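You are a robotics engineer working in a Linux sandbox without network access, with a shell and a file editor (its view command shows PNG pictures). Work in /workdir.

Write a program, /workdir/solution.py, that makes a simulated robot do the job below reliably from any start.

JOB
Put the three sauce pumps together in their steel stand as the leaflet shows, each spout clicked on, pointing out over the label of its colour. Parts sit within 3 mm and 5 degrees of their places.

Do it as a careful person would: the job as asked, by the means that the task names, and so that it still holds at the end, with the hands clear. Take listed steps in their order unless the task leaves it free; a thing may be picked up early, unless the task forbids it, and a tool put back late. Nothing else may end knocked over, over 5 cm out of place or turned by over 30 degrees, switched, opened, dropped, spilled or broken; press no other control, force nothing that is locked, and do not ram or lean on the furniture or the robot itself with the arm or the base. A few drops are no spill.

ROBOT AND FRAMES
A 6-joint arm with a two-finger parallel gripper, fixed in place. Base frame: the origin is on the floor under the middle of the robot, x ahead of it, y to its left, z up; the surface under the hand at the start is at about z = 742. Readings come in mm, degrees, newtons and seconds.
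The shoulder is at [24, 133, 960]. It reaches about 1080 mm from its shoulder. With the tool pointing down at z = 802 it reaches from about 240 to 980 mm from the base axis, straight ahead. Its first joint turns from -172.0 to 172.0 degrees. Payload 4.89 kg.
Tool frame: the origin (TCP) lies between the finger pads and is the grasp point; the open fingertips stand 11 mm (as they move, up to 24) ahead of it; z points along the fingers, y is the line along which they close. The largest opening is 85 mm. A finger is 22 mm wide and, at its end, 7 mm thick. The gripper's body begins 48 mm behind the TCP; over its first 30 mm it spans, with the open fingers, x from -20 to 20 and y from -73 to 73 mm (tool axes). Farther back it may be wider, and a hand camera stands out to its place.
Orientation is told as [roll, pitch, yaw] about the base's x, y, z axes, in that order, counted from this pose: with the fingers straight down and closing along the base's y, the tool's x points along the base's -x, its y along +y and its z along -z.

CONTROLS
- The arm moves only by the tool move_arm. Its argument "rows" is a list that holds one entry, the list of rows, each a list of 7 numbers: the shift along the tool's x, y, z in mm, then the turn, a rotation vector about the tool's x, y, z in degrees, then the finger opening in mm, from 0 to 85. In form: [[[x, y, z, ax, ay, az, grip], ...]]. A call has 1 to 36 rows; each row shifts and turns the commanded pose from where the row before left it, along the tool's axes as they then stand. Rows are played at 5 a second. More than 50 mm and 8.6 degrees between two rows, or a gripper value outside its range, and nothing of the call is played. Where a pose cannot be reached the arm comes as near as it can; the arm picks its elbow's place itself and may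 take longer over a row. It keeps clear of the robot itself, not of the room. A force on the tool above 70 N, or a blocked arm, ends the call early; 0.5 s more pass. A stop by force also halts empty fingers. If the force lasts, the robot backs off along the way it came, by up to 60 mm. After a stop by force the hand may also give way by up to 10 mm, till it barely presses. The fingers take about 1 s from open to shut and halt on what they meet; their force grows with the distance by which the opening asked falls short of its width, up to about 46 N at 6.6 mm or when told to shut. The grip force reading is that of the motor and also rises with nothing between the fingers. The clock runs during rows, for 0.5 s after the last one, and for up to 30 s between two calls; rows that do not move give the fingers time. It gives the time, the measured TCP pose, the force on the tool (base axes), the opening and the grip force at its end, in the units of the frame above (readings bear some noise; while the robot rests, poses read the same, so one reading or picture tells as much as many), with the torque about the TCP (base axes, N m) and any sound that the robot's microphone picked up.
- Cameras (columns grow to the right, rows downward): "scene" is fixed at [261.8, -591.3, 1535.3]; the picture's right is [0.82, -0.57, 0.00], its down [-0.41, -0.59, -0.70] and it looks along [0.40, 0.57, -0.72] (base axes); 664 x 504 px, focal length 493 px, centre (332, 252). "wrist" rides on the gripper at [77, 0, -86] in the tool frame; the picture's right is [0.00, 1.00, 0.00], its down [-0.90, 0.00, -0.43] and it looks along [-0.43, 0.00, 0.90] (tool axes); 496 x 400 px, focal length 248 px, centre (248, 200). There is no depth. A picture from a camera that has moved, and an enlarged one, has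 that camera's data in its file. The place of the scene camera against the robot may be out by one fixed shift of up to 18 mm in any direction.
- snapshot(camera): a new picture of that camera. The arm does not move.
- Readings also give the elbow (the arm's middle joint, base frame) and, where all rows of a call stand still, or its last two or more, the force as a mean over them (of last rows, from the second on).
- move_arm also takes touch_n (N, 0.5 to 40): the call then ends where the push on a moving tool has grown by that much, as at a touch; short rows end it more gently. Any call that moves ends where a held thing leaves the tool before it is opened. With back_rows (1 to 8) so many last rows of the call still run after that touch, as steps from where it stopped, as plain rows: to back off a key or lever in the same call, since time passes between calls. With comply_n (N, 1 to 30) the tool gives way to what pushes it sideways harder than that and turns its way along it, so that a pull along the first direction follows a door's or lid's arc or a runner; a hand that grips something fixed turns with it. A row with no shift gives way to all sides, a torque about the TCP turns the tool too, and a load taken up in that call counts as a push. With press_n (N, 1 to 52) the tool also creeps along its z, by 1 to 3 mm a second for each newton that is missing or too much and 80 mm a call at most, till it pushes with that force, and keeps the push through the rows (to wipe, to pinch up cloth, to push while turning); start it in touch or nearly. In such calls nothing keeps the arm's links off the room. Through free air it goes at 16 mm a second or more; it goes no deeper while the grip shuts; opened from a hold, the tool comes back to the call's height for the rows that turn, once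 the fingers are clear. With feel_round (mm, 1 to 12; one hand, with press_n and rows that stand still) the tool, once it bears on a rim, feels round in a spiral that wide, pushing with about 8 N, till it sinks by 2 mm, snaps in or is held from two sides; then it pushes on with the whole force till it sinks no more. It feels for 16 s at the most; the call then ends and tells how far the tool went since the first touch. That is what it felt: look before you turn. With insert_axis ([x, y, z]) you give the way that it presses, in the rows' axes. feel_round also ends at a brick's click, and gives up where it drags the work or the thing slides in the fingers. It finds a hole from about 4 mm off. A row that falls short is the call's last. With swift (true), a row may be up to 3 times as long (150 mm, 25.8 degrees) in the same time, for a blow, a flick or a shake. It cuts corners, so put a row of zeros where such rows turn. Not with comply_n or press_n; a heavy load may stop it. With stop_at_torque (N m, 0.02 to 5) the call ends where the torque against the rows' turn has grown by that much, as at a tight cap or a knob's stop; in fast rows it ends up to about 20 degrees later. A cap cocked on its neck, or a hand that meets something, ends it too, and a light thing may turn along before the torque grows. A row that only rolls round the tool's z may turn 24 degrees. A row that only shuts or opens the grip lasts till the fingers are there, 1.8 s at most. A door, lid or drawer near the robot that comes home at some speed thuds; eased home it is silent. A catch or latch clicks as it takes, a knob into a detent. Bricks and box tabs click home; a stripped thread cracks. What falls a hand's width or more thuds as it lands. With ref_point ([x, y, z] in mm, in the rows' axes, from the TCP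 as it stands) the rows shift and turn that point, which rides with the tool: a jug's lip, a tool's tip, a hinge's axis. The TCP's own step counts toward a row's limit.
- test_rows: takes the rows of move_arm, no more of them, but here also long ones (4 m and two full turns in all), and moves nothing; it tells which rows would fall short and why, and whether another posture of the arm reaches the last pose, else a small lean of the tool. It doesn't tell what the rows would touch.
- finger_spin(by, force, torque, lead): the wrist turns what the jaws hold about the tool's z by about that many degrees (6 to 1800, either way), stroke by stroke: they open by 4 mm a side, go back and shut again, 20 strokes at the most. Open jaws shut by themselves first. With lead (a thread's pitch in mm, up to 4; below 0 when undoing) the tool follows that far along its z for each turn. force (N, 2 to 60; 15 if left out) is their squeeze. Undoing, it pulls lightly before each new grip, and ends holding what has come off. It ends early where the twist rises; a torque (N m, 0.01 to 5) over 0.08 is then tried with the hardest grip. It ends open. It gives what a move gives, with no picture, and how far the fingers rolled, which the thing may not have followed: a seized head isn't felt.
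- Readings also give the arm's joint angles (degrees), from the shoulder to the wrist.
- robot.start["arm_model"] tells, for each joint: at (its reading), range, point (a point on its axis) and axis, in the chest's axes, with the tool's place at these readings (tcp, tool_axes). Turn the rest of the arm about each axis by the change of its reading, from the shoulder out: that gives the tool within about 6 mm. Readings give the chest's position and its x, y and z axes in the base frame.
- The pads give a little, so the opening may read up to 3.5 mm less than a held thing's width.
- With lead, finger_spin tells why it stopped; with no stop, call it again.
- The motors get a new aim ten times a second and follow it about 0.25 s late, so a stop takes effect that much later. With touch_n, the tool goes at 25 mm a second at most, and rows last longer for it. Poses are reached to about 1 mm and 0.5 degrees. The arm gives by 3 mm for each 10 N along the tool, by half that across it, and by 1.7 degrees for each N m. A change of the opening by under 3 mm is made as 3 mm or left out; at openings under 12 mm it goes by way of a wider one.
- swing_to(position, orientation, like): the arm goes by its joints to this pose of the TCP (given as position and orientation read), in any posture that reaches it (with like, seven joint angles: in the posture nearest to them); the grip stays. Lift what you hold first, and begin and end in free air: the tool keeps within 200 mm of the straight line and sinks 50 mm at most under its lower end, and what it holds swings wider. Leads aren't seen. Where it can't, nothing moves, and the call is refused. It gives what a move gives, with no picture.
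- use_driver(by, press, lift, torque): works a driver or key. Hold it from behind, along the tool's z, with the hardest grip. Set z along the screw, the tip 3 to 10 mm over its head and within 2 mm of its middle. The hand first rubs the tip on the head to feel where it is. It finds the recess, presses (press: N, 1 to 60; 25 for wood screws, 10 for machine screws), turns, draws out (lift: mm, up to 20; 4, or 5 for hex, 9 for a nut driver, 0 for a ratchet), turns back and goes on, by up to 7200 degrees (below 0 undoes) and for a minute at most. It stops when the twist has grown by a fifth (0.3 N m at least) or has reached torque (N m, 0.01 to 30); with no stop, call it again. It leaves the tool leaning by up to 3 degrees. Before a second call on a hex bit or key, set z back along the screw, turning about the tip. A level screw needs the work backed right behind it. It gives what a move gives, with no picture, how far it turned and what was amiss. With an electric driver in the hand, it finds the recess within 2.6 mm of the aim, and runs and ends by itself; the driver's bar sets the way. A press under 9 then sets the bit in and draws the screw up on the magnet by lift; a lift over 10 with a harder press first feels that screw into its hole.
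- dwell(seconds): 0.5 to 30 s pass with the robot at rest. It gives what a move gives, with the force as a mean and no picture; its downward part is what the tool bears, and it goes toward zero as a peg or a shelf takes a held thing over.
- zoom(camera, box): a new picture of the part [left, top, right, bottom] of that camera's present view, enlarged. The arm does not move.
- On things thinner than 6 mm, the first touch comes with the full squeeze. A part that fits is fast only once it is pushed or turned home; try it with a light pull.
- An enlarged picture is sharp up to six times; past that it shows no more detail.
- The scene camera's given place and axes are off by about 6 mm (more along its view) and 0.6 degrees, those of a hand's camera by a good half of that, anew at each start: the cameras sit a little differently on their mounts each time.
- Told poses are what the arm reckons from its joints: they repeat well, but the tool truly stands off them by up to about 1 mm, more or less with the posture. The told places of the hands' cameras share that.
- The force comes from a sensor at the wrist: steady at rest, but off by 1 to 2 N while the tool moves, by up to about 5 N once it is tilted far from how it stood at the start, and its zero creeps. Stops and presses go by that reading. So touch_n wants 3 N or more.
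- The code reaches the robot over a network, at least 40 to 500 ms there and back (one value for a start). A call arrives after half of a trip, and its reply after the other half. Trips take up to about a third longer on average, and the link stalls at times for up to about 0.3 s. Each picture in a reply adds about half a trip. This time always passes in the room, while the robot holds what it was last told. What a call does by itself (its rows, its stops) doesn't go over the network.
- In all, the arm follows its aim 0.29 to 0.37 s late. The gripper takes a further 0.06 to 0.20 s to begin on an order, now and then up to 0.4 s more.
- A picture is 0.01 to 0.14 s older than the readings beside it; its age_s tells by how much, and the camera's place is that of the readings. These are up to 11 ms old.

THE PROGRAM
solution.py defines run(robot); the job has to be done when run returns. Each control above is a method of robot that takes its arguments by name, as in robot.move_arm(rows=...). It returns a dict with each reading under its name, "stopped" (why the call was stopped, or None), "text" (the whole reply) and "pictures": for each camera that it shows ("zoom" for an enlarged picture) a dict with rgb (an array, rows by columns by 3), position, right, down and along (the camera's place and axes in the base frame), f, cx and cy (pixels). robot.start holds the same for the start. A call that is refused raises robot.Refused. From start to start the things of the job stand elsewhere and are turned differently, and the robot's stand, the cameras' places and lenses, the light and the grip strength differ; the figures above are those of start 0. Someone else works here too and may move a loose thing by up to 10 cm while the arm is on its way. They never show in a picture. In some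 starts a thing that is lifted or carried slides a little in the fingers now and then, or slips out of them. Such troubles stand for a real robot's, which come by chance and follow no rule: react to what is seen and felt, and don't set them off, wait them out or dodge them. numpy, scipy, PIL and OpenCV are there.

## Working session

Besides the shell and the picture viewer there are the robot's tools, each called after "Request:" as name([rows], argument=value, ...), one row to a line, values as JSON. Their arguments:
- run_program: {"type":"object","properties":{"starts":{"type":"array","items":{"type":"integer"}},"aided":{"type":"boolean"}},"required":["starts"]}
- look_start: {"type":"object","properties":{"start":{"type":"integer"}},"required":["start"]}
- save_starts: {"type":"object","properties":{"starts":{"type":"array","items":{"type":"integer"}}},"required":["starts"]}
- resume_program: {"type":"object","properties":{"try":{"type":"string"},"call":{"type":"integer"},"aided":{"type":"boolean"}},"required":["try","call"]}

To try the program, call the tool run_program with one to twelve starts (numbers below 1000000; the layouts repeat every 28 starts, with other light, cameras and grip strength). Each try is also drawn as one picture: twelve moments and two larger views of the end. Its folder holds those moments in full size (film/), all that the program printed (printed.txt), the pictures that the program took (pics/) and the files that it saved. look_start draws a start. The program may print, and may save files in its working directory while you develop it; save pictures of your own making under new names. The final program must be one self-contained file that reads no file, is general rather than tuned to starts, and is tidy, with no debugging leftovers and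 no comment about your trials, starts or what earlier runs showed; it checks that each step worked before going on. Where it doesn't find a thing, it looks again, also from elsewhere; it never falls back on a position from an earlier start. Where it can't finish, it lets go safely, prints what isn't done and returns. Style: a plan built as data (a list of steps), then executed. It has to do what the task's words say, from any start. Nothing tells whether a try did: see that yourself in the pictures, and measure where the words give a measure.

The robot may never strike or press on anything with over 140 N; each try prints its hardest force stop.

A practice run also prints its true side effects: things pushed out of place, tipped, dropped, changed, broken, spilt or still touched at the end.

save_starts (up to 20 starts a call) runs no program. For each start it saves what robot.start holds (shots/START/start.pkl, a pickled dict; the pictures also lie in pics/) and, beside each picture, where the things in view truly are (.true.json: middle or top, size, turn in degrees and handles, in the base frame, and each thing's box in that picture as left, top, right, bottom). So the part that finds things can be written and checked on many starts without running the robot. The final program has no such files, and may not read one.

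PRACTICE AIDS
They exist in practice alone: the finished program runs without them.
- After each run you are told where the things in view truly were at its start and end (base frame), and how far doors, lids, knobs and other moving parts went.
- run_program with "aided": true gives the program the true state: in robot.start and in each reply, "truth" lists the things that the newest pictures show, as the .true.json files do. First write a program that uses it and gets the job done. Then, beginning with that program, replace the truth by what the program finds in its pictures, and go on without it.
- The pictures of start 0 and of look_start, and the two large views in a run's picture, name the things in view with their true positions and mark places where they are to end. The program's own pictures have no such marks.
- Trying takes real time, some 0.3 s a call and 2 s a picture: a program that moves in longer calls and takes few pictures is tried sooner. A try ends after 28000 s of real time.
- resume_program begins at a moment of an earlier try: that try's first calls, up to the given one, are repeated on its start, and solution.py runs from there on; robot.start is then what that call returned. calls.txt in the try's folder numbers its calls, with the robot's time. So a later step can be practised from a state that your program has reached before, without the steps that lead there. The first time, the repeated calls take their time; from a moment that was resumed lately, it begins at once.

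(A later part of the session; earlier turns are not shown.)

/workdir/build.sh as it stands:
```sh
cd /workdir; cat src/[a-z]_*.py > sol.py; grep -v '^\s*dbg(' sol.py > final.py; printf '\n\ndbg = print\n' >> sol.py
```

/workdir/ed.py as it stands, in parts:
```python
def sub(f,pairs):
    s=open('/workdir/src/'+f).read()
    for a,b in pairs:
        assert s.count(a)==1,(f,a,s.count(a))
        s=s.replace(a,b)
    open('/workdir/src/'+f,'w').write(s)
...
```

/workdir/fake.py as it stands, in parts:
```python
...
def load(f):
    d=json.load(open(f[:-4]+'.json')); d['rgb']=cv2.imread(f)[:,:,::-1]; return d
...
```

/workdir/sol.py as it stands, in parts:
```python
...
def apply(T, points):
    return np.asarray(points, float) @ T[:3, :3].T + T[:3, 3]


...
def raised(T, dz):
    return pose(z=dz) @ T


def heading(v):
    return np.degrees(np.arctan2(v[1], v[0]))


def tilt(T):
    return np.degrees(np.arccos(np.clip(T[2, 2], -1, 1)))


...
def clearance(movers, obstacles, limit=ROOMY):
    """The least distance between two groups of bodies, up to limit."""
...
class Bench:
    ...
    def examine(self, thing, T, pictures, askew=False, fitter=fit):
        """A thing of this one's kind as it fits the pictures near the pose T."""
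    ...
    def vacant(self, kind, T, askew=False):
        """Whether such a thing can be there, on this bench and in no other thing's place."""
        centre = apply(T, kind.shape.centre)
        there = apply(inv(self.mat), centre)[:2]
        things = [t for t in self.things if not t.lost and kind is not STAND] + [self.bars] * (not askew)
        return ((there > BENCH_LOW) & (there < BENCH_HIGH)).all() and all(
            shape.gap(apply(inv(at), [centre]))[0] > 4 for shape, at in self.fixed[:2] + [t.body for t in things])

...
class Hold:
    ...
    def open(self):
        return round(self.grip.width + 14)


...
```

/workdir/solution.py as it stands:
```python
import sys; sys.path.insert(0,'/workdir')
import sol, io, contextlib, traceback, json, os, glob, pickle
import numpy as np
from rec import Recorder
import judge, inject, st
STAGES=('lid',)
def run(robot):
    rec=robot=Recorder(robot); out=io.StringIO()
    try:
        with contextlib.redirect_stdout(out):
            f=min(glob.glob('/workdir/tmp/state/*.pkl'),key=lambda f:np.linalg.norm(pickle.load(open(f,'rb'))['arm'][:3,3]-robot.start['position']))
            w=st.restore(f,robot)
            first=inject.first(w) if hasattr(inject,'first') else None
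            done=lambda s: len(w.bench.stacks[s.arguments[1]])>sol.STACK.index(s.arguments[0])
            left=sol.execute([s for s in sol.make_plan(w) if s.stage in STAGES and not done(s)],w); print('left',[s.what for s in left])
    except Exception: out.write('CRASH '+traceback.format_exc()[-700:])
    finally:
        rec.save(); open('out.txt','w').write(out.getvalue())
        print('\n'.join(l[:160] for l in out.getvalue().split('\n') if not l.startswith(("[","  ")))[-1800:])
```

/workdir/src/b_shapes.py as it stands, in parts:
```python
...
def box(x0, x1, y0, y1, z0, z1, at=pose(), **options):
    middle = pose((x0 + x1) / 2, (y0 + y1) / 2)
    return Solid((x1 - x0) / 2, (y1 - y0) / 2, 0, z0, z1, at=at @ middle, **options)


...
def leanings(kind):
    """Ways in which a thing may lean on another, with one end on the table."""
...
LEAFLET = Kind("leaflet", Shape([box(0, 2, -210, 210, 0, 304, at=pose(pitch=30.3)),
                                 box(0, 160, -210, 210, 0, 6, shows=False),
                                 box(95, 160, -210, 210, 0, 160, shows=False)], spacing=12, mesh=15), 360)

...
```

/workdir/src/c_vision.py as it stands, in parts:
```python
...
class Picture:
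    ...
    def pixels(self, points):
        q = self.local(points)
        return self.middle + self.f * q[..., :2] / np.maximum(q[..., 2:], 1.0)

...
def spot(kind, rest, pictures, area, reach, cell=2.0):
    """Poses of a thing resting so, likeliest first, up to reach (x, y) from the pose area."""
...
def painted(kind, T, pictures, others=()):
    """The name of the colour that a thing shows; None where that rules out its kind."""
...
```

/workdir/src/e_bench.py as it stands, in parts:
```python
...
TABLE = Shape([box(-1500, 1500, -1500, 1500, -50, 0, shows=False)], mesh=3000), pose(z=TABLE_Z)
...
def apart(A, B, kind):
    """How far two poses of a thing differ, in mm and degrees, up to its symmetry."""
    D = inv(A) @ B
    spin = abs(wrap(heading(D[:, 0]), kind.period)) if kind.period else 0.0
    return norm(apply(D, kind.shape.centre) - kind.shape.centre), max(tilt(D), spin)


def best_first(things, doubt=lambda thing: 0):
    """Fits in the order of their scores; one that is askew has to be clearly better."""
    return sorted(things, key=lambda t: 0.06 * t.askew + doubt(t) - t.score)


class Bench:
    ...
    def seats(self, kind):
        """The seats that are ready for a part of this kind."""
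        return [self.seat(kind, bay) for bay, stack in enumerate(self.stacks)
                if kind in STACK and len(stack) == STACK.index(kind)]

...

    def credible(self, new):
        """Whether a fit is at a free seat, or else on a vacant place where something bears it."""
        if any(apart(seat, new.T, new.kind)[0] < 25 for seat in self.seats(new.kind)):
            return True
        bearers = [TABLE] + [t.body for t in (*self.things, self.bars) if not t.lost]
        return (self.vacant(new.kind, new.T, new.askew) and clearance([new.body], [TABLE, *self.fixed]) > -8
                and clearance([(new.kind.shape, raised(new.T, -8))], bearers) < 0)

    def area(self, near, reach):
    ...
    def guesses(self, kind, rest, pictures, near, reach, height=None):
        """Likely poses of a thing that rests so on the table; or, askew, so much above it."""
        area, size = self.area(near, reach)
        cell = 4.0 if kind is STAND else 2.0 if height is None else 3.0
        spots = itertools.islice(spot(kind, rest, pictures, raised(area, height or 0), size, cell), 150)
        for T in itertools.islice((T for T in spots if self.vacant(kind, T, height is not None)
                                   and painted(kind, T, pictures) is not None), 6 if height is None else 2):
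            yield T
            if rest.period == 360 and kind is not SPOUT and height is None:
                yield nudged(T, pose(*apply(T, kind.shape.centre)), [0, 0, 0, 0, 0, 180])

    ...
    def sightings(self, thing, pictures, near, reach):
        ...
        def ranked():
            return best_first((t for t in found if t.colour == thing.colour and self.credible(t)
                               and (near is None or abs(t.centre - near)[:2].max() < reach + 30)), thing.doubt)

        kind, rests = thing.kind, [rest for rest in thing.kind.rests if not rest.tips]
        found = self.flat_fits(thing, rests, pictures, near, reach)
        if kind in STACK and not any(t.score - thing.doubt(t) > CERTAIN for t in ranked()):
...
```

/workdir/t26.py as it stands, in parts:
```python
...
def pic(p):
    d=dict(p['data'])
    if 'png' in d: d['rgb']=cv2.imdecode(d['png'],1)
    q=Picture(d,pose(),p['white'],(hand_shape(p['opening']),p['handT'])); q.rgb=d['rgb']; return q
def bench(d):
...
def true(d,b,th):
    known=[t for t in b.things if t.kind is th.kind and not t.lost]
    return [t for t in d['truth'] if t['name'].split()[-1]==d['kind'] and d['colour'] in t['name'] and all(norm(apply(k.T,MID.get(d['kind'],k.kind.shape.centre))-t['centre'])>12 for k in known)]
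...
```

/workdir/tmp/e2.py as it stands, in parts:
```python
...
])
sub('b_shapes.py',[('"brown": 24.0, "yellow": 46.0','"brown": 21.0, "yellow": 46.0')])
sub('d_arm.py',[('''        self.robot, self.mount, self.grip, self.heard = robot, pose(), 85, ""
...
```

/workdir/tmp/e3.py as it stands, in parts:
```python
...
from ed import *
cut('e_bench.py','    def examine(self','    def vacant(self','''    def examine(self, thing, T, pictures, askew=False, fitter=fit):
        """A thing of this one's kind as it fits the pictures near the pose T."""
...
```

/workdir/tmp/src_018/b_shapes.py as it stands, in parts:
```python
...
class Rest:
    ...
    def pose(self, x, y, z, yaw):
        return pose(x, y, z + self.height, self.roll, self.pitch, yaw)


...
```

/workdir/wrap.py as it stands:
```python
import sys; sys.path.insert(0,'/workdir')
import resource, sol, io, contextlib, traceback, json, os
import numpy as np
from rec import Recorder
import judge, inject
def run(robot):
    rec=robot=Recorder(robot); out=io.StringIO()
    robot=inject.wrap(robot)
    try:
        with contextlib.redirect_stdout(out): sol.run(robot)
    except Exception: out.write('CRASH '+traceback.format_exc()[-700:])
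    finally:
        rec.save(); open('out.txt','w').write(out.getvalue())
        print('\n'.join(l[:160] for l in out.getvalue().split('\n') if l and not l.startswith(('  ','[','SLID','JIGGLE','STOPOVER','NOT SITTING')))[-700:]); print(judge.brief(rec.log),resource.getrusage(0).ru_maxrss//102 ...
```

```bash
cd /workdir && python - <<'E'
from ed import *
sub('b_shapes.py',[("""                                 box(0, 160, -210, 210, 0, 6, shows=False),
                                 box(95, 160, -210, 210, 0, 160, shows=False)], spacing=12, mesh=15), 360)""",
"""                                 box(0, 150, -210, 210, 0, 304, at=pose(pitch=30.3), shows=False)],
                                spacing=12, mesh=15), 360)""")])
E
sh build.sh && python t26.py tmp/s36.pkl
```

```text
0 plunger 220 38s (888, -326, 798, 1, 0.5, 0) (884, -132, 762, 67, 0.38, 1) (840, -544, 793, 17, 0.27, 1) TRUE (888, -325, 798, 0) (888, -325, 798, 0)
1 plunger 40 9s (888, -325, 798, 1, 0.59, 0) (920, -336, 753, 86, 0.18, 0) (921, -302, 753, 86, 0.17, 0) TRUE (888, -325, 798, 0) (888, -325, 798, 0)
2 plunger 220 40s (952, -317, 764, 113, 0.69, 1) (876, -148, 771, 64, 0.36, 1) (805, -418, 766, 78, 0.33, 1) TRUE (951, -317, 765, 113) (951, -317, 765, 113)
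3 plunger 40 26s (949, -143, 791, 17, 0.26, 1) (941, -155, 753, 86, 0.11, 0) (943, -85, 790, 31, 0.15, 1) TRUE (951, -317, 765, 113) (951, -317, 765, 113)
4 plunger 40 21s (812, -525, 759, 102, 0.28, 1) (832, -526, 782, 144, 0.21, 1) (830, -475, 764, 90, 0.21, 1) TRUE (951, -317, 765, 113) (951, -317, 765, 113)
5 plunger 220 40s (798, -541, 795, 10, 0.33, 1) (809, -529, 754, 83, 0.32, 1) (690, -386, 786, 47, 0.26, 1) TRUE (951, -317, 765, 113) (951, -317, 765, 113)
6 plunger 40 28s (938, -136, 753, 86, 0.17, 0) (931, -133, 794, 0, 0.12, 0) (949, -72, 789, 32, 0.15, 1) TRUE (951, -317, 765, 113) (951, -317, 765, 113)
7 plunger 40 32s (954, -114, 781, 46, 0.19, 1) (941, -159, 753, 86, 0.12, 0) (954, -143, 792, 159, 0.16, 1) TRUE (951, -317, 765, 113) (951, -317, 765, 113)
8 plunger 40 24s (810, -525, 756, 95, 0.28, 1) (846, -474, 767, 116, 0.25, 1) (850, -517, 751, 90, 0.23, 1) TRUE (951, -317, 765, 113) (951, -317, 765, 113)
9 plunger 220 40s (881, -154, 770, 68, 0.35, 1) (808, -524, 760, 93, 0.32, 1) (887, -327, 798, 1, 0.21, 0) TRUE (951, -317, 765, 113) (951, -317, 765, 113)
10 plunger 40 22s (951, -130, 790, 32, 0.2, 1) (940, -89, 794, 0, 0.14, 0) (924, -79, 753, 86, 0.07, 0) TRUE (951, -317, 765, 113) (951, -317, 765, 113)
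11 plunger 40 26s (938, -186, 754, 86, 0.22, 0) (945, -110, 793, 17, 0.21, 1) (931, -146, 794, 0, 0.12, 0) TRUE (951, -317, 765, 113) (951, -317, 765, 113)
12 plunger 40 26s (926, -312, 786, 46, 0.26, 1) (886, -326, 796, 1, 0.23, 1) (919, -304, 754, 86, 0.16, 0) TRUE (951, -317, 765, 113) (951, -317, 765, 113)
13 plunger 220 39s (881, -156, 770, 68, 0.34, 1) (809, -529, 753, 83, 0.32, 1) (874, -543, 783, 47, 0.27, 1) TRUE (951, -317, 765, 113) (951, -317, 765, 113)
14 plunger 40 29s (940, -92, 794, 0, 0.13, 0) (935, -129, 794, 0, 0.11, 0) (941, -159, 753, 86, 0.1, 0) TRUE (951, -317, 765, 113) (951, -317, 765, 113)
```

```bash
cd /workdir && cat > t27.py <<'E'
from t26 import *
S=pickle.load(open(sys.argv[1],'rb')); n=int(sys.argv[2]); d=S[n]; b,th=bench(d); P=[pic(p) for p in d['pics']]
print(d['near'],d['reach'],len(P),[(t.name,np.round(t.centre),t.lost) for t in b.things if t.kind is th.kind])
tr=true(d,b,th)[-1]; print(tr)
ims=[]
for p in P:
    im=np.ascontiguousarray(p.rgb[...,::-1]); uv=p.pixels(np.array(tr['centre'],float)); cv2.circle(im,tuple(int(v) for v in uv),25,(0,255,0),1); ims.append(im)
while len(ims)%3: ims.append(0*ims[0])
cv2.imwrite('tmp/m.png',np.vstack([np.hstack(ims[i:i+3]) for i in range(0,len(ims),3)]))
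E
python t27.py tmp/s36.pkl 5
```

```text
[ 887.5 -327.6  771. ] 220 3 [('plunger', array([ 888., -328.,  811.]), True), ('plunger', array([712.,  36., 866.]), False), ('plunger', array([707., -49., 866.]), False)]
{'name': 'pump plunger', 'centre': [951.0, -317.0, 765.0], 'size': [26.0, 26.0, 106.0], 'yaw': -80.0, 'tilt': 113, 'foot_top_z': [727.0, 802.0]}
```

View /workdir/tmp/m.png

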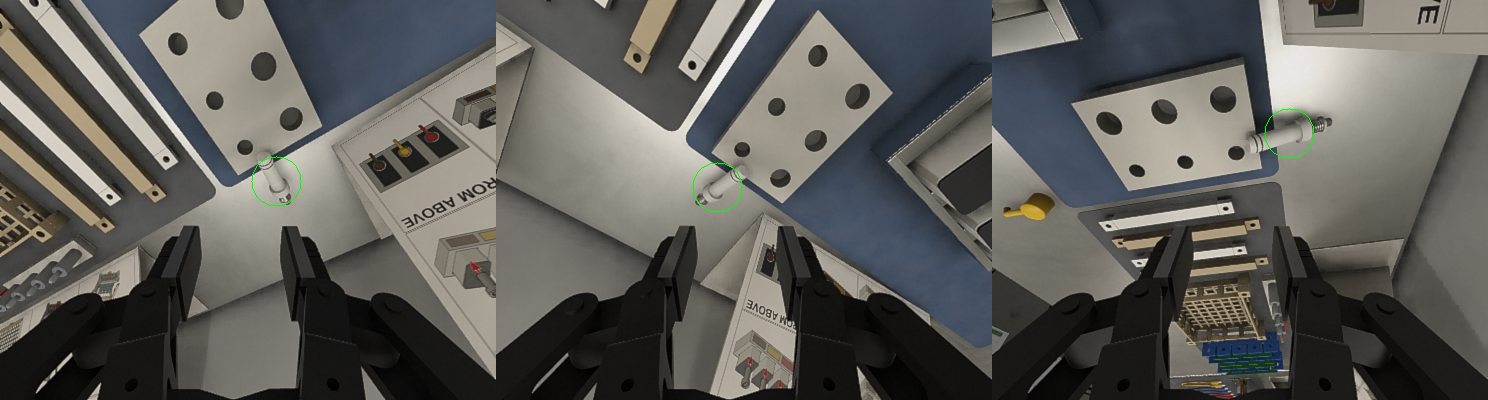

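```bash
cd /workdir && cat > t28.py <<'E'
from t26 import *
S=pickle.load(open(sys.argv[1],'rb')); n=int(sys.argv[2]); d=S[n]; b,th=bench(d); P=[pic(p) for p in d['pics']]
tr=true(d,b,th)[-1]; c=np.array(tr['centre'],float); kind=th.kind
rests=[r for r in kind.rests if not r.tips]
ways = [*itertools.product(rests, PERCHES), *itertools.product(leanings(kind), [0])]
for rest,h in ways:
    area,size=b.area(d['near'],d['reach'])
    sp=[T for T in itertools.islice(spot(kind,rest,P,raised(area,h),size,3.0),150) if b.vacant(kind,T,True)]
    o=[(i,np.round(apply(T,kind.shape.centre)).astype(int).tolist(),round(heading(T[:,2])),round(b.examine(th,T,P,True).score,2)) for i,T in enumerate(sp) if norm((apply(T,kind.shape.centre)-c)[:2])<15]
    print(round(tilt(rest.attitude)),h,o[:2],'| top',[np.round(apply(T,kind.shape.centre)).astype(int).tolist() for T in sp[:3]])
E
python t28.py tmp/s36.pkl 5
```

```text
0 3 [] | top [[675, -313, 797], [960, -121, 797], [822, -265, 797]]
0 14 [] | top [[693, -304, 808], [960, -163, 808], [960, -190, 808]]
0 30 [] | top [[714, -292, 824], [948, -196, 824], [948, -172, 824]]
0 50 [] | top [[837, -541, 844], [906, -226, 844], [939, -226, 844]]
0 100 [] | top [[912, -208, 894], [822, -379, 894], [954, -211, 894]]
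86 3 [] | top [[807, -526, 756], [837, -475, 756], [816, -475, 756]]
86 14 [] | top [[810, -517, 767], [714, -415, 767], [834, -466, 767]]
86 30 [] | top [[729, -397, 783], [825, -538, 783], [849, -538, 783]]
86 50 [] | top [[750, -379, 803], [825, -508, 803], [828, -487, 803]]
86 100 [] | top [[837, -430, 853], [837, -448, 853], [837, -412, 853]]
18 0 [] | top [[873, -460, 794], [873, -490, 794], [846, -481, 794]]
32 0 [(13, [945, -316, 790], 162, np.float64(0.18)), (80, [942, -328, 790], -169, np.float64(0.17))] | top [[828, -529, 790], [891, -316, 790], [714, -364, 790]]
46 0 [(6, [954, -316, 783], 169, np.float64(0.24))] | top [[690, -388, 783], [876, -544, 783], [801, -541, 783]]
60 0 [] | top [[726, -346, 774], [870, -505, 774], [846, -496, 774]]
74 0 [] | top [[882, -118, 763], [870, -472, 763], [1014, -253, 763]]
88 0 [] | top [[852, -514, 754], [1095, -502, 754], [1095, -487, 754]]
102 0 [] | top [[855, -547, 758], [852, -442, 758], [759, -547, 758]]
116 0 [(5, [954, -316, 768], -7, np.float64(0.5)), (75, [957, -307, 768], -21, np.float64(0.26))] | top [[846, -529, 768], [834, -529, 768], [816, -529, 768]]
130 0 [(13, [960, -316, 778], -7, np.float64(0.28)), (78, [942, -319, 778], 0, np.float64(0.27))] | top [[687, -412, 778], [888, -541, 778], [858, -502, 778]]
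144 0 [(1, [942, -316, 786], -14, np.float64(0.2)), (12, [939, -325, 786], 7, np.float64(0.18))] | top [[771, -259, 786], [942, -316, 786], [828, -535, 786]]
158 0 [(55, [951, -325, 791], 49, np.float64(0.18)), (85, [942, -313, 791], -14, np.float64(0.18))] | top [[825, -271, 791], [885, -262, 791], [846, -517, 791]]
```

```bash
cd /workdir && python - <<'E'
from ed import *
sub('e_bench.py',[("""        for T in itertools.islice((T for T in spots if self.vacant(kind, T, height is not None)
                                   and painted(kind, T, pictures) is not None), 6 if height is None else 2):
""","""        for T in itertools.islice((T for T in spots if self.credible(kind, T, height is not None)
                                   and painted(kind, T, pictures) is not None), 6):
"""),
('''    def credible(self, new):
        """Whether a fit is at a free seat, or else on a vacant place where something bears it."""
        if any(apart(seat, new.T, new.kind)[0] < 25 for seat in self.seats(new.kind)):
            return True
        bearers = [TABLE] + [t.body for t in (*self.things, self.bars) if not t.lost]
        return (self.vacant(new.kind, new.T, new.askew) and clearance([new.body], [TABLE, *self.fixed]) > -8
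                and clearance([(new.kind.shape, raised(new.T, -8))], bearers) < 0)
''','''    def credible(self, kind, T, askew):
        """Whether a pose is on a vacant place and, if it is askew, borne by some other thing."""
        bearers = [t.body for t in (*self.things, self.bars) if not t.lost]
        return self.vacant(kind, T, askew) and (
            not askew or clearance([(kind.shape, raised(T, -6))], bearers) < 6
            and clearance([(kind.shape, T)], [TABLE, *self.fixed]) > -8)
'''),
("""            return best_first((t for t in found if t.colour == thing.colour and self.credible(t)
                               and (near is None or abs(t.centre - near)[:2].max() < reach + 30)), thing.doubt)
""","""            return best_first((t for t in found if t.colour == thing.colour
                               and (near is None or abs(t.centre - near)[:2].max() < reach + 30)
                               and (self.credible(kind, t.T, t.askew)
                                    or any(apart(seat, t.T, kind)[0] < 25 for seat in self.seats(kind)))), thing.doubt)
""")])
E
sh build.sh && python t26.py tmp/s36.pkl 0 2 5 9 13
```

```text
0 plunger 220 47s (888, -326, 798, 1, 0.5, 0) (960, -120, 794, 0, 0.31, 0) (868, -469, 769, 72, 0.31, 1) TRUE (888, -325, 798, 0) (888, -325, 798, 0)
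2 plunger 220 44s (952, -317, 764, 113, 0.69, 1) (805, -418, 766, 78, 0.33, 1) (959, -116, 794, 0, 0.24, 0) TRUE (951, -317, 765, 113) (951, -317, 765, 113)
5 plunger 220 48s (952, -317, 764, 114, 0.65, 1) (743, -175, 812, 83, 0.36, 1) (809, -529, 754, 83, 0.32, 1) TRUE (951, -317, 765, 113) (951, -317, 765, 113)
9 plunger 220 49s (952, -317, 764, 113, 0.68, 1) (808, -524, 760, 93, 0.32, 1) (962, -119, 794, 0, 0.24, 0) TRUE (951, -317, 765, 113) (951, -317, 765, 113)
13 plunger 220 51s (952, -317, 763, 113, 0.66, 1) (809, -529, 753, 83, 0.32, 1) (962, -119, 794, 0, 0.24, 0) TRUE (951, -317, 765, 113) (951, -317, 765, 113)
```

```bash
cd /workdir && python - <<'E'
from ed import *
sub('e_bench.py',[('''        """Whether a pose is on a vacant place and, if it is askew, borne by some other thing."""
        bearers = [t.body for t in (*self.things, self.bars) if not t.lost]
        return self.vacant(kind, T, askew) and (
            not askew or clearance([(kind.shape, raised(T, -6))], bearers) < 6
            and clearance([(kind.shape, T)], [TABLE, *self.fixed]) > -8)
''','''        """Whether a pose is on a vacant place and, if it is askew, borne by some other thing."""
        bearers = [t.body for t in (*self.things, self.bars) if not t.lost]
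        return (self.vacant(kind, T, askew) and clearance([(kind.shape, T)], [TABLE, *self.fixed[:2]], 0) > -10
                and (not askew or clearance([(kind.shape, raised(T, -6))], bearers, 6) < 6))
''')])
E
sh build.sh && python t26.py tmp/s36.pkl 0 5 && cp wrap.py solution.py && cat inject.py | head -30
```

```text
0 plunger 220 46s (888, -326, 798, 1, 0.5, 0) (868, -469, 769, 72, 0.31, 1) (728, -177, 799, 87, 0.3, 1) TRUE (888, -325, 798, 0) (888, -325, 798, 0)
5 plunger 220 49s (952, -317, 764, 114, 0.65, 1) (743, -175, 812, 83, 0.36, 1) (809, -529, 754, 83, 0.32, 1) TRUE (951, -317, 765, 113) (951, -317, 765, 113)
def wrap(robot): return robot
```

Request:
run_program(starts=[104,105,106,107], aided=true)

```text
start 104: the program ran to its end; ended at 733 s after 347 calls; force stops 0; side effects: none; picture: runs/038_start104/film.png
truly, at the start (base frame, mm): sauce pump stand middle [622.0, -70.0, 766.0], turned 159.0 degrees; sauce pot middle [796.0, 97.0, 786.0], turned -75.0 degrees; pump lid middle [847.0, -16.0, 755.0], turned -179.0 degrees; pump barrel middle [729.0, -249.0, 796.0], turned 167.0 degrees; pump plunger middle [762.0, -383.0, 798.0], turned -95.0 degrees; sauce pot middle [904.0, 228.0, 786.0], turned -28.0 degrees; pump lid middle [528.0, 151.0, 753.0], turned -8.0 degrees; pump barrel middle [856.0, -142.0, 796.0], turned -153.0 degrees; pump plunger middle [824.0, -389.0, 798.0], turned -95.0 degrees; sauce pot middle [805.0, 379.0, 786.0], turned -48.0 degrees; pump lid middle [677.0, 331.0, 755.0], turned 155.0 degrees; pump barrel middle [1019.0, -397.0, 794.0], turned -47.0 degrees; pump plunger middle [885.0, -394.0, 798.0], turned -95.0 degrees; red spout middle [534.0, -363.0, 754.0], turned -118.0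 degrees; yellow spout middle [651.0, -392.0, 755.0], turned 31.0 degrees; brown spout middle [640.0, -238.0, 755.0], turned -111.0 degrees
truly, at the end (base frame, mm): sauce pump stand middle [622.0, -70.0, 766.0], turned 159.0 degrees; sauce pot middle [703.0, -100.0, 794.0], turned -21.0 degrees; pump lid middle [702.0, -99.0, 846.0], turned 159.0 degrees; pump barrel middle [629.0, -49.0, 818.0], turned 175.0 degrees; pump plunger middle [629.0, -49.0, 866.0], turned -81.0 degrees; sauce pot middle [542.0, -38.0, 793.0], turned 159.0 degrees; pump lid middle [541.0, -38.0, 845.0], turned 159.0 degrees; pump barrel middle [710.0, -78.0, 819.0], turned -158.0 degrees; pump plunger middle [710.0, -78.0, 866.0], turned -81.0 degrees; sauce pot middle [621.0, -70.0, 794.0], turned -21.0 degrees; pump lid middle [621.0, -70.0, 845.0], turned 159.0 degrees; pump barrel middle [549.0, -17.0, 818.0], turned -37.0 degrees; pump plunger middle [549.0, -17.0, 865.0], turned -80.0 degrees; red spout middle [717.0, -57.0, 922.0], turned 159.0 degrees; yellow spout middle [636.0, -28.0, 921.0], turned 160.0 degrees; brown spout middle [556.0, 4.0, 920.0], turned 159.0 degrees
All three pumps are together.
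pot 1.1/1.0/1.2 z1 a0; lid 1.9/1.0/1.3 z1 a0; bar 2.2/1.0/1.5 z1 a0; plu 2.2/1.0/1.5 z2 a0; spo 2.5/2.1/2.1 z2 a1 267

start 105: the program ran to its end; ended at 1108 s after 443 calls; force stops 0; side effects: none; picture: runs/038_start105/film.png
truly, at the start (base frame, mm): sauce pump stand middle [665.0, -50.0, 766.0], turned -90.0 degrees; sauce pot middle [788.0, 156.0, 786.0], turned -177.0 degrees; pump lid middle [492.0, -24.0, 753.0], turned -40.0 degrees; pump barrel middle [940.0, -417.0, 756.0], turned -101.0 degrees; pump plunger middle [713.0, -298.0, 798.0], turned -93.0 degrees; sauce pot middle [896.0, 265.0, 786.0], turned -92.0 degrees; pump lid middle [495.0, 270.0, 753.0], turned 94.0 degrees; pump barrel middle [798.0, 10.0, 796.0], turned -11.0 degrees; pump plunger middle [775.0, -301.0, 798.0], turned -93.0 degrees; sauce pot middle [779.0, 425.0, 786.0], turned 1.0 degrees; pump lid middle [739.0, 274.0, 755.0], turned -94.0 degrees; pump barrel middle [825.0, -50.0, 796.0], turned 113.0 degrees; pump plunger middle [837.0, -305.0, 798.0], turned -93.0 degrees; red spout middle [503.0, -144.0, 754.0], turned 30.0 degrees; yellow spout middle [436.0, -320.0, 754.0], turned -3.0 degrees; brown spout middle [625.0, -272.0, 755.0], turned -89.0 degrees
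truly, at the end (base frame, mm): sauce pump stand middle [665.0, -50.0, 766.0], turned -90.0 degrees; sauce pot middle [665.0, -136.0, 794.0], turned -90.0 degrees; pump lid middle [665.0, -50.0, 846.0], turned -90.0 degrees; pump barrel middle [642.0, -136.0, 819.0], turned -79.0 degrees; pump plunger middle [643.0, -136.0, 867.0], turned -90.0 degrees; sauce pot middle [665.0, -51.0, 794.0], turned -90.0 degrees; pump lid middle [665.0, -135.0, 846.0], turned -90.0 degrees; pump barrel middle [643.0, -50.0, 819.0], turned -24.0 degrees; pump plunger middle [643.0, 37.0, 867.0], turned -74.0 degrees; sauce pot middle [665.0, 36.0, 794.0], turned -90.0 degrees; pump lid middle [665.0, 36.0, 846.0], turned -90.0 degrees; pump barrel middle [643.0, 37.0, 819.0], turned 128.0 degrees; pump plunger middle [644.0, -50.0, 866.0], turned -75.0 degrees; red spout middle [621.0, 36.0, 922.0], turned -90.0 degrees; yellow spout middle [621.0, -50.0, 922.0], turned -90.0 degrees; brown spout middle [620.0, -136.0, 922.0], turned -90.0 degrees
Trouble (fit the lid of pump 1): the lid slipped out of the fingers.
SEARCH lid [688. 343. 753.] 0.69 (array([689., 343., 753.]), 164, 0.72, False)
Trouble (fit the lid of pump 1): the lid slipped out of the fingers.
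SEARCH lid [679. 481. 754.] 0.76 (array([679., 481., 754.]), 0, 0.66, False)
Trouble (fit the spout of pump 1): the red spout slipped out of the fingers.
SEARCH red spout [591.  29. 785.] 0.32 (array([595.,  48., 755.]), 64, 0.29, True)
SEARCH red spout [ 620. -281.  752.] 0.23 (array([595.,  48., 755.]), 64, 0.29, True)
SEARCH red spout [356. 136. 753.] 0.62 (array([357., 136., 752.]), 91, 0.63, False)
SHORT spout 11.9
SHORT spout 11.8
All three pumps are together.
pot 0.1/1.0/0.1 z0 a0; lid 0.1/0.0/1.1 z0 a0; bar 0.9/0.2/0.8 z0 a0; plu 0.9/1.2/0.2 z1 a1; spo 0.8/0.8/0.2 z0 a1 293

start 106: the program ran to its end; ended at 743 s after 290 calls; force stops 0; side effects: none; picture: runs/038_start106/film.png
truly, at the start (base frame, mm): sauce pump stand middle [576.0, 70.0, 766.0], turned -166.0 degrees; sauce pot middle [809.0, 141.0, 786.0], turned -48.0 degrees; pump lid middle [565.0, 246.0, 755.0], turned 1.0 degrees; pump barrel middle [659.0, -78.0, 796.0], turned -70.0 degrees; pump plunger middle [698.0, -279.0, 798.0], turned -100.0 degrees; sauce pot middle [848.0, 345.0, 786.0], turned -82.0 degrees; pump lid middle [715.0, 377.0, 755.0], turned 160.0 degrees; pump barrel middle [907.0, -258.0, 794.0], turned -115.0 degrees; pump plunger middle [759.0, -289.0, 798.0], turned -100.0 degrees; sauce pot middle [790.0, 510.0, 785.0], turned -100.0 degrees; pump lid middle [593.0, 485.0, 754.0], turned 179.0 degrees; pump barrel middle [857.0, 30.0, 796.0], turned 99.0 degrees; pump plunger middle [820.0, -300.0, 798.0], turned -100.0 degrees; red spout middle [780.0, -127.0, 755.0], turned -11.0 degrees; yellow spout middle [521.0, -309.0, 754.0], turned -2.0 degrees; brown spout middle [499.0, -160.0, 754.0], turned 49.0 degrees
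truly, at the end (base frame, mm): sauce pump stand middle [576.0, 70.0, 766.0], turned -166.0 degrees; sauce pot middle [576.0, 69.0, 794.0], turned 14.0 degrees; pump lid middle [658.0, 92.0, 846.0], turned -166.0 degrees; pump barrel middle [654.0, 113.0, 819.0], turned -43.0 degrees; pump plunger middle [653.0, 113.0, 866.0], turned -61.0 degrees; sauce pot middle [659.0, 91.0, 794.0], turned -166.0 degrees; pump lid middle [575.0, 70.0, 845.0], turned -166.0 degrees; pump barrel middle [487.0, 71.0, 818.0], turned -85.0 degrees; pump plunger middle [569.0, 92.0, 866.0], turned -61.0 degrees; sauce pot middle [493.0, 49.0, 793.0], turned -166.0 degrees; pump lid middle [492.0, 49.0, 845.0], turned -167.0 degrees; pump barrel middle [570.0, 92.0, 818.0], turned 100.0 degrees; pump plunger middle [486.0, 71.0, 865.0], turned -75.0 degrees; red spout middle [647.0, 135.0, 922.0], turned -166.0 degrees; yellow spout middle [564.0, 114.0, 921.0], turned -166.0 degrees; brown spout middle [481.0, 92.0, 920.0], turned -166.0 degrees
All three pumps are together.
pot 0.6/1.0/0.6 z1 a0; lid 1.9/1.0/0.5 z1 a1; bar 0.7/0.8/0.3 z1 a0; plu 1.3/1.7/1.1 z2 a0; spo 1.8/1.3/0.9 z2 a0 228

start 107: the program ran to its end; ended at 667 s after 292 calls; force stops 0; side effects: none; picture: runs/038_start107/film.png
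truly, at the start (base frame, mm): sauce pump stand middle [607.0, -104.0, 766.0], turned 72.0 degrees; sauce pot middle [717.0, 112.0, 786.0], turned -94.0 degrees; pump lid middle [466.0, 108.0, 755.0], turned -75.0 degrees; pump barrel middle [519.0, -317.0, 796.0], turned 153.0 degrees; pump plunger middle [616.0, -402.0, 798.0], turned -92.0 degrees; sauce pot middle [778.0, 229.0, 786.0], turned -59.0 degrees; pump lid middle [508.0, 209.0, 755.0], turned -77.0 degrees; pump barrel middle [752.0, -92.0, 796.0], turned -141.0 degrees; pump plunger middle [678.0, -404.0, 798.0], turned -92.0 degrees; sauce pot middle [796.0, 338.0, 786.0], turned -93.0 degrees; pump lid middle [452.0, 365.0, 754.0], turned -59.0 degrees; pump barrel middle [393.0, -185.0, 794.0], turned -13.0 degrees; pump plunger middle [740.0, -406.0, 798.0], turned -92.0 degrees; red spout middle [538.0, -399.0, 755.0], turned -176.0 degrees; yellow spout middle [371.0, -366.0, 754.0], turned -48.0 degrees; brown spout middle [422.0, -8.0, 754.0], turned -26.0 degrees
truly, at the end (base frame, mm): sauce pump stand middle [607.0, -104.0, 766.0], turned 72.0 degrees; sauce pot middle [580.0, -186.0, 794.0], turned -108.0 degrees; pump lid middle [580.0, -186.0, 846.0], turned 72.0 degrees; pump barrel middle [627.0, -111.0, 819.0], turned 179.0 degrees; pump plunger middle [654.0, -30.0, 866.0], turned -63.0 degrees; sauce pot middle [607.0, -104.0, 794.0], turned -108.0 degrees; pump lid middle [633.0, -23.0, 846.0], turned 72.0 degrees; pump barrel middle [654.0, -30.0, 819.0], turned -142.0 degrees; pump plunger middle [628.0, -111.0, 866.0], turned -78.0 degrees; sauce pot middle [633.0, -23.0, 794.0], turned -109.0 degrees; pump lid middle [607.0, -104.0, 846.0], turned 72.0 degrees; pump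 barrel middle [601.0, -193.0, 819.0], turned 9.0 degrees; pump plunger middle [601.0, -193.0, 866.0], turned -92.0 degrees; red spout middle [622.0, -200.0, 922.0], turned 72.0 degrees; yellow spout middle [649.0, -118.0, 922.0], turned 71.0 degrees; brown spout middle [675.0, -37.0, 922.0], turned 71.0 degrees
All three pumps are together.
pot 0.4/0.0/1.1 z0 a1; lid 0.4/0.0/1.1 z0 a0; bar 0.6/1.1/1.3 z0 a0; plu 0.6/0.2/1.3 z1 a0; spo 1.0/0.6/1.6 z0 a1 232
```

```bash
cd /workdir && grep -n -A60 "SEARCH red spout \[356" runs/038_start105/out.txt | cut -c1-220
```

```text
126:SEARCH red spout [356. 136. 753.] 0.62 (array([357., 136., 752.]), 91, 0.63, False)
127-   look red spout 0.65 [ 0.1  0.5  0.3  0.4  0.1 -0.1]
128-   red spout [357. 136. 752.] lean 4
129-   round 0.63 [ 0.1  0.2 -0.  -0.1  0.2 -0.1]   grip 27.9 [ 0.1 -0.7 -0.   0.5  0.1  0.3] [-0.8  0.  -0.2]
130-STOPOVER red spout 91 90
131-   hand 0.66 [-0.2 -1.2  0.4 -0.8 -0.6  0.6]
132-   look red spout 0.54 [-0.1 -0.8  0.6 -0.7  0.2 -0. ]
133-   red spout [389. 349. 752.] lean 46
134-   round 0.54 [-0.   0.1  1.4  1.5 -0.1  0.1]   grip 32.1 [ 0.  -0.3 -0.5  0.4 -0.2  0.2] [-1.6 -0.3 -0.3]
135-SLID red spout 0.73 [ 0.7  0.4 -2.5 -1.6  3.9 -0. ]
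136-   support stand 0.0 [0. 0. 0.];   support plunger 0.7 [ 0.7 -0.4  0. ]; off 4.3
137-   hand 0.71 [ 1.6  0.4 -1.  -0.3  0.3 -0.6]
138-   support stand 0.0 [0. 0. 0.];   support plunger 0.66 [-0.7  0.2 -0. ]; off 0.9
139-   lower 11.9 [ 0.9  0.8 -0.8] [0.3 0.1]
140-SHORT spout 11.9
141-SLID red spout 0.78 [-0.7 -0.3 -0.3  0.2  4.4 -0.4]
142-   support stand 0.0 [0. 0. 0.];   support plunger 0.68 [-0.2 -0.1 -0. ]; off 4.3
143-   hand 0.84 [ 0.3 -0.  -0.2 -0.3 -0.1 -0.1]
144-   support stand 0.0 [0. 0. 0.];   support plunger 0.6 [ 0.  -0.1  0. ]; off 0.3
145-   lower 11.8 [ 0.7  1.2 -0.4] [-0.  -0.2]
146-SHORT spout 11.8
147-   hand 0.8 [-0.8 -0.3  0.2  0.1  2.2 -0.1]
148-   support stand 0.0 [0. 0. 0.];   support plunger 0.62 [0.2 0.2 0. ]; off 2.6
149-   lower 1.5 [1.4 1.2 0.6] [0.1 0. ]
150-   push 0.2 [1.  1.4 5.5] heard: snap
151-   centre [0.5 0.4] -0.1 [1.  1.4 5.5]   centre [0.4 0.4] 0.0 [1.2 0.9 2.5]
152-   sits red spout 0.62 [ 2.2 -0.3  0.6] [-0.1  1.3 -1.4]
153-NOT SITTING red spout 0.67 [ 2.4 -0.3  0.5] [-0.3  1.3 -2.2]
154-   look red spout 0.69 [-0.4  0.2  0.   0.  -0.   0.2]
155-   round 0.66 [ 0.4  0.1  0.  -0.  -0.1 -0.1]   grip 32.1 [ 0.1  0.6 -0.  -0.3 -0.1 -0.3] [-0.4 -0.4 -0.3]
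156-   hand 0.7 [ 0.2  0.8 -0.6  0.1  0.9  0.2]
157-   centre [0.5 1.7] 2.2 [-0.4 -0.4 -0.3]   centre [-0.3  0.3] 0.2 [-0.2 -0.7  0. ]
158-   sits red spout 0.79 [0.1 0.1 1.7] [-0.6  0.3 -0.1]
159-   look yellow spout 0.8 [ 0.5 -0.3 -0.1 -0.3  0.1 -0.3]
160-   yellow spout [ 436. -320.  755.] lean 0
161-   round 0.77 [ 0.   0.1 -0.3 -0.5  0.   0. ]   grip 32.1 [-0.2  0.3  0.1  0.  -0.1 -0.1] [-0.1  0.3  0. ]
162-SLID yellow spout 0.69 [-0.7  0.7 -0.1 -0.1 -0.7 -4.8]
163-   support stand 0.84 [ 0.2 -0.1  0. ];   support plunger 0.51 [0.  0.1 0. ]; off 4.5
164-   hand 0.67 [ 0.4  0.3  0.6  0.   0.1 -0.1]
165-   support stand 0.83 [ 0.  -0.2  0. ];   support plunger 0.48 [-0.1 -0.1 -0. ]; off 0.6
166-   lower 1.5 [-0.5  0.3  1.1] [-0.3 -0.2]
167-   push 1.3 [-0.2  0.5  7.3] 
168-   centre [-0.1 -0.2] -0.3 [-0.2  0.5  7.3]   centre [-0.2 -0.1] 0.1 [-0.8  0.4  2.9]
169-   sits yellow spout 0.8 [-0.   0.1  2.9] [-0.5 -0.2 -0.1]
170-NOT SITTING yellow spout 0.79 [-0.   0.2  2.6] [-0.4  0.1 -0.1]
171-   touch [-0.1  0.3  1.5 -0.1 -0.2 -0.1] [-0.7  0.1  1.1] 
172-   press [-0.8 -0.2  3.5] [-7.3  2.7 49. ] heard: snap
173-   sits yellow spout 0.8 [0.4 1.2 1.3] [-1.   0.2 -0.1]
174-   look brown spout 0.76 [-0.1  0.3 -0.1 -0.2  0.1  0.1]
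175-   brown spout [ 626. -271.  755.] lean 0
176-   round 0.69 [ 0.1  0.6 -0.  -0.1 -0.   0.1]   grip 32.1 [-0.5 -0.5  0.2 -0.2  0.1 -0.2] [-0.1  0.1  0.3]
177-   hand 0.71 [ 0.2  0.  -0.3  0.3  2.2  0. ]
178-   support stand 0.86 [-0.1  0.2 -0. ];   support plunger 0.56 [ 0.  0. -0.]; off 2.2
179-   lower 2.5 [0.1 0.  2.2] [ 0.1 -0.2]
180-   push 0.6 [0.1 0.2 9.5] heard: snap
181-   centre [-0.1 -0.2] 0.0 [0.1 0.2 9.5]   centre [-0.2 -0.1] 0.0 [-0.3 -0.1  3.1]
182-   sits brown spout 0.77 [-0.4  0.6  0.8] [-0.8  0.3  0.2]
183-   sits red spout 0.76 [ 0.2  1.5 -0.7] [-0.3  0.1 -0.2]
184-   sits yellow spout 0.82 [ 0.5  1.1 -0.1] [-1.   0.8 -0.2]
185-   sits brown spout 0.71 [-0.1  0.5  0.4] [-1.   0.4 -0.4]
186-All three pumps are together.
```

```bash
cd /workdir && tail -75 runs/038_start104/out.txt | cut -c1-220
```

```text
   look plunger 0.48 [ 0.5 -0.5  0.  -0.5  0.1  1.2]
   plunger [ 761. -384.  798.] lean 0
   round 0.53 [ 0.8  0.   0.  -0.1  0.3  0. ]   grip 25.6 [-0.8 -0.  -0.4  0.1 -0.1  0.4] [0.3 0.  0.2]
   hand 0.76 [ 0.4  0.6 -2.2  0.6  0.  -0.2]
   support stand 0.78 [-0.1 -0.4 -0. ];   support barrel 0.77 [-0.2  0.2 -0. ]; off 1.7
   lower 56.2 [0.2 0.8 0.8] [ 0.5 -0.1]
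   push 1.3 [1.6 0.1 8.2] 
   centre [-0.7 -0.4] -0.0 [1.6 0.1 8.2]   centre [-0.2 -0.5] -0.0 [ 1.6 -0.1  3.4]
   sits plunger 0.76 [ 0.4 -0.1  1.1] [-0.  0. -0.]
   look plunger 0.48 [-0.6  1.1 -0.  -0.2  0.2  0.6]
   plunger [ 885. -396.  798.] lean 12
   round 0.49 [ 0.8 -0.   0.1 -0.1  0.4  0.3]   grip 25.6 [0.2 0.2 0.2 0.1 0.  0.1] [0.7 0.8 0.9]
   hand 0.7 [ 0.6  0.5 -2.7  0.6 -0.  -2.7]
   support stand 0.74 [0.3 0.1 0.1];   support barrel 0.74 [-1.4  0.7  0. ]; off 3.1
   hand 0.69 [ 0.   0.5 -0.1 -0.  -0.1 -0.4]
   support stand 0.74 [-0.  -0.4  0.1];   support barrel 0.73 [ 0. -0.  0.]; off 0.4
   lower 56.4 [0.4 0.4 1.1] [ 0.2 -0.3]
   push 1.6 [1.3 0.8 9.5] 
   centre [-1.4  0.9] 0.0 [1.3 0.8 9.5]   centre [0.6 0.3] 0.0 [1.7 0.2 3.1]   centre [0.9 0.1] 0.0 [1.5 0.1 3.2]   centre [0.2 0. ] -0.0 [-0.8 -0.2  3. ]
   sits plunger 0.83 [1.5 0.4 2.9] [ 0.1 -0.1 -0. ]
   sits plunger 0.76 [0.5 0.3 1. ] [ 0.1 -0.7 -0. ]
   look red spout 0.81 [-2.2  0.2 -0.1 -0.2  0.   0. ]
   red spout [ 532. -364.  755.] lean 0
   round 0.73 [-0.3  1.1 -0.1 -0.2 -0.1 -0.3]   grip 32.0 [ 0.5  0.1 -0.8 -0.1  0.  -0.1] [0.4 0.  0.5]
   hand 0.71 [-0.9 -0.6 -0.4 -0.2  0.2  0.1]
   support stand 0.78 [ 0.3  0.2 -0.1];   support plunger 0.53 [-0.1  0.9 -0. ]; off 1.2
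   lower 2.0 [ 0.9 -0.2  1.9] [ 0.4 -0.1]
   push 1.7 [ 0.6 -0.1  9.5] 
   centre [0.2 1.2] -0.2 [ 0.6 -0.1  9.5]   centre [0.7 0.2] 0.5 [ 1.  -1.4  4.5]   centre [ 0.4 -0.1] -0.1 [-0.2 -0.4  2.4]
   sits red spout 0.8 [ 0.7 -0.1  2.5] [-1.  -0.4  0.2]
   sits red spout 0.74 [ 0.7 -0.1  2.1] [-0.  -0.5  0.1]
   touch [-0.9 -0.6 -0.4  0.2  0.   0.1] [0.6 0.1 1.3] 
   press [-1.7 -0.6  1.6] [-4.4  2.1 50.3] heard: snap
   sits red spout 0.81 [-1.3 -0.1 -0.2] [ 0.1 -1.2  0.3]
   look yellow spout 0.75 [ 0.8 -1.1  0.1  0.1 -0.   0.1]
   yellow spout [ 650. -393.  755.] lean 0
   round 0.71 [-0.1 -0.3  0.2  0.3  0.  -0.4]   grip 32.0 [-0.3 -0.1  0.4  0.4  0.   0.2] [ 0.5 -0.2  0.1]
   hand 0.67 [-0.6  0.3 -1.3 -0.   0.7 -0.1]
   support stand 0.65 [-0.6  0.5 -0. ];   support plunger 0.61 [-0.3 -1.1 -0. ]; off 2.7
   lower 2.2 [0.7 0.6 2.1] [ 0.6 -0.5]
   push 0.8 [ 1.4 -0.2  7.4] heard: snap
   centre [-1.  -1.1] -0.0 [ 1.4 -0.2  7.4]   centre [-0.5 -0.8] -0.0 [2.1 1.4 5.2]   centre [0.3 0.9] -0.0 [1.5 1.7 0.4]   centre [ 0.3 -0.6] -0.0 [ 1.1 -0.4  0.2]
   sits yellow spout 0.77 [1.6 1.1 1.8] [ 0.6 -0.5  0.4]
   sits yellow spout 0.73 [1.5 1.  1.3] [ 0.7 -0.5  0.3]
   look brown spout 0.67 [ 1.3  0.6 -0.  -0.   0.1  0.1]
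   brown spout [ 640. -238.  755.] lean 0
   round 0.62 [0.1 0.9 0.1 0.1 0.1 0.3]   grip 32.0 [-0.  -0.1 -0.2 -0.   0.4 -0.2] [ 0.3  0.3 -0.1]
   hand 0.65 [ 0.1 -0.3 -1.2  0.   0.6 -0.5]
   support stand 0.77 [ 0.1 -0.8  0. ];   support plunger 0.58 [ 0.5  0.6 -0. ]; off 0.6
   lower 2.3 [ 0.  -0.1  1.1] [ 0.7 -0.3]
   push 1.5 [ 0.4 -0.1  8.1] 
   centre [-0.2  0.8] -0.1 [ 0.4 -0.1  8.1]   centre [0.5 0.5] -0.1 [ 1.3 -0.3  3.1]   centre [0.2 0. ] 0.4 [ 0.2 -1.6  3.3]
   sits brown spout 0.76 [0.3 0.1 2. ] [-0.5 -0.8 -0.6]
   touch [-0.5 -0.5 -0.6 -0.2 -0.   0. ] [1.1 0.6 1.1] 
   press [-1.  -0.7  1. ] [-4.2  2.5 50.1] heard: snap
   sits brown spout 0.75 [-1.2 -0.2  0.3] [ 0.7 -1.4 -0.1]
NOT SITTING red spout 0.78 [-2.2  0.7 -1.4] [-0.1 -1.5  0.2]
   look red spout 0.67 [ 2.6  0.7 -0.   0.   0.1 -0.3]
   round 0.7 [-0.2  0.4  0.1  0.2  0.   0. ]   grip 32.0 [-0.4  0.6 -0.3 -0.   0.1  0. ] [0.8 0.2 0.8]
   hand 0.67 [ 0.3  0.1 -0.9 -0.4  0.8 -0.2]
   centre [0.7 0.6] -0.0 [0.8 0.2 0.8]   centre [0.7 0.6] -0.0 [1.1 0.2 0.7]   centre [ 0.2 -0.1] -0.0 [ 0.1 -0.3  0.6]
   sits red spout 0.78 [ 0.2 -0.2  1.7] [-1.3 -0.2  0. ]
NOT SITTING yellow spout 0.75 [1.5 2.3 1.1] [ 0.5 -1.  -0.2]
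   look yellow spout 0.73 [-0.1  0.8 -0.  -0.1  0.   0.7]
   round 0.65 [-0.3 -0.   0.1  0.   0.  -0.2]   grip 32.0 [-0.2  0.2 -0.4 -0.  -0.1  0.1] [ 0.1 -0.3  0.8]
   hand 0.63 [ 0.6 -0.2 -0.9 -0.2  1.2  0.1]
   centre [2.6 1.5] -0.3 [ 0.1 -0.3  0.8]   centre [0.4 0.4] -0.3 [0.  0.2 0.5]
   sits yellow spout 0.78 [0.3 0.4 2.1] [-1.1 -0.6  0.3]
NOT SITTING brown spout 0.62 [-2.2  0.1 -0.2] [ 0.6 -1.9 -0.6]
   look brown spout 0.67 [ 1.3  0.5 -0.1 -0.1  0.1 -0.2]
   round 0.71 [-0.4  0.   0.1  0.1  0.1 -0.2]   grip 32.0 [-1.1  0.3 -0.7  0.1 -0.4  0.1] [ 1.2 -0.1  0.5]
   hand 0.65 [ 0.1 -0.2 -0.8 -0.5 -0.6  0.2]
   centre [0.2 0.8] 1.0 [ 1.2 -0.1  0.5]   centre [ 0.1 -0.4] 0.0 [0.7 0.2 0.2]
   sits brown spout 0.76 [-0.4 -0.5  0.8] [-0.1 -0.3  0.2]
All three pumps are together.
```

```bash
cd /workdir && cp drops.py solution.py && cp final.py tmp/final_038.py && cp -r src tmp/src_038
```

```text
(no output)
```

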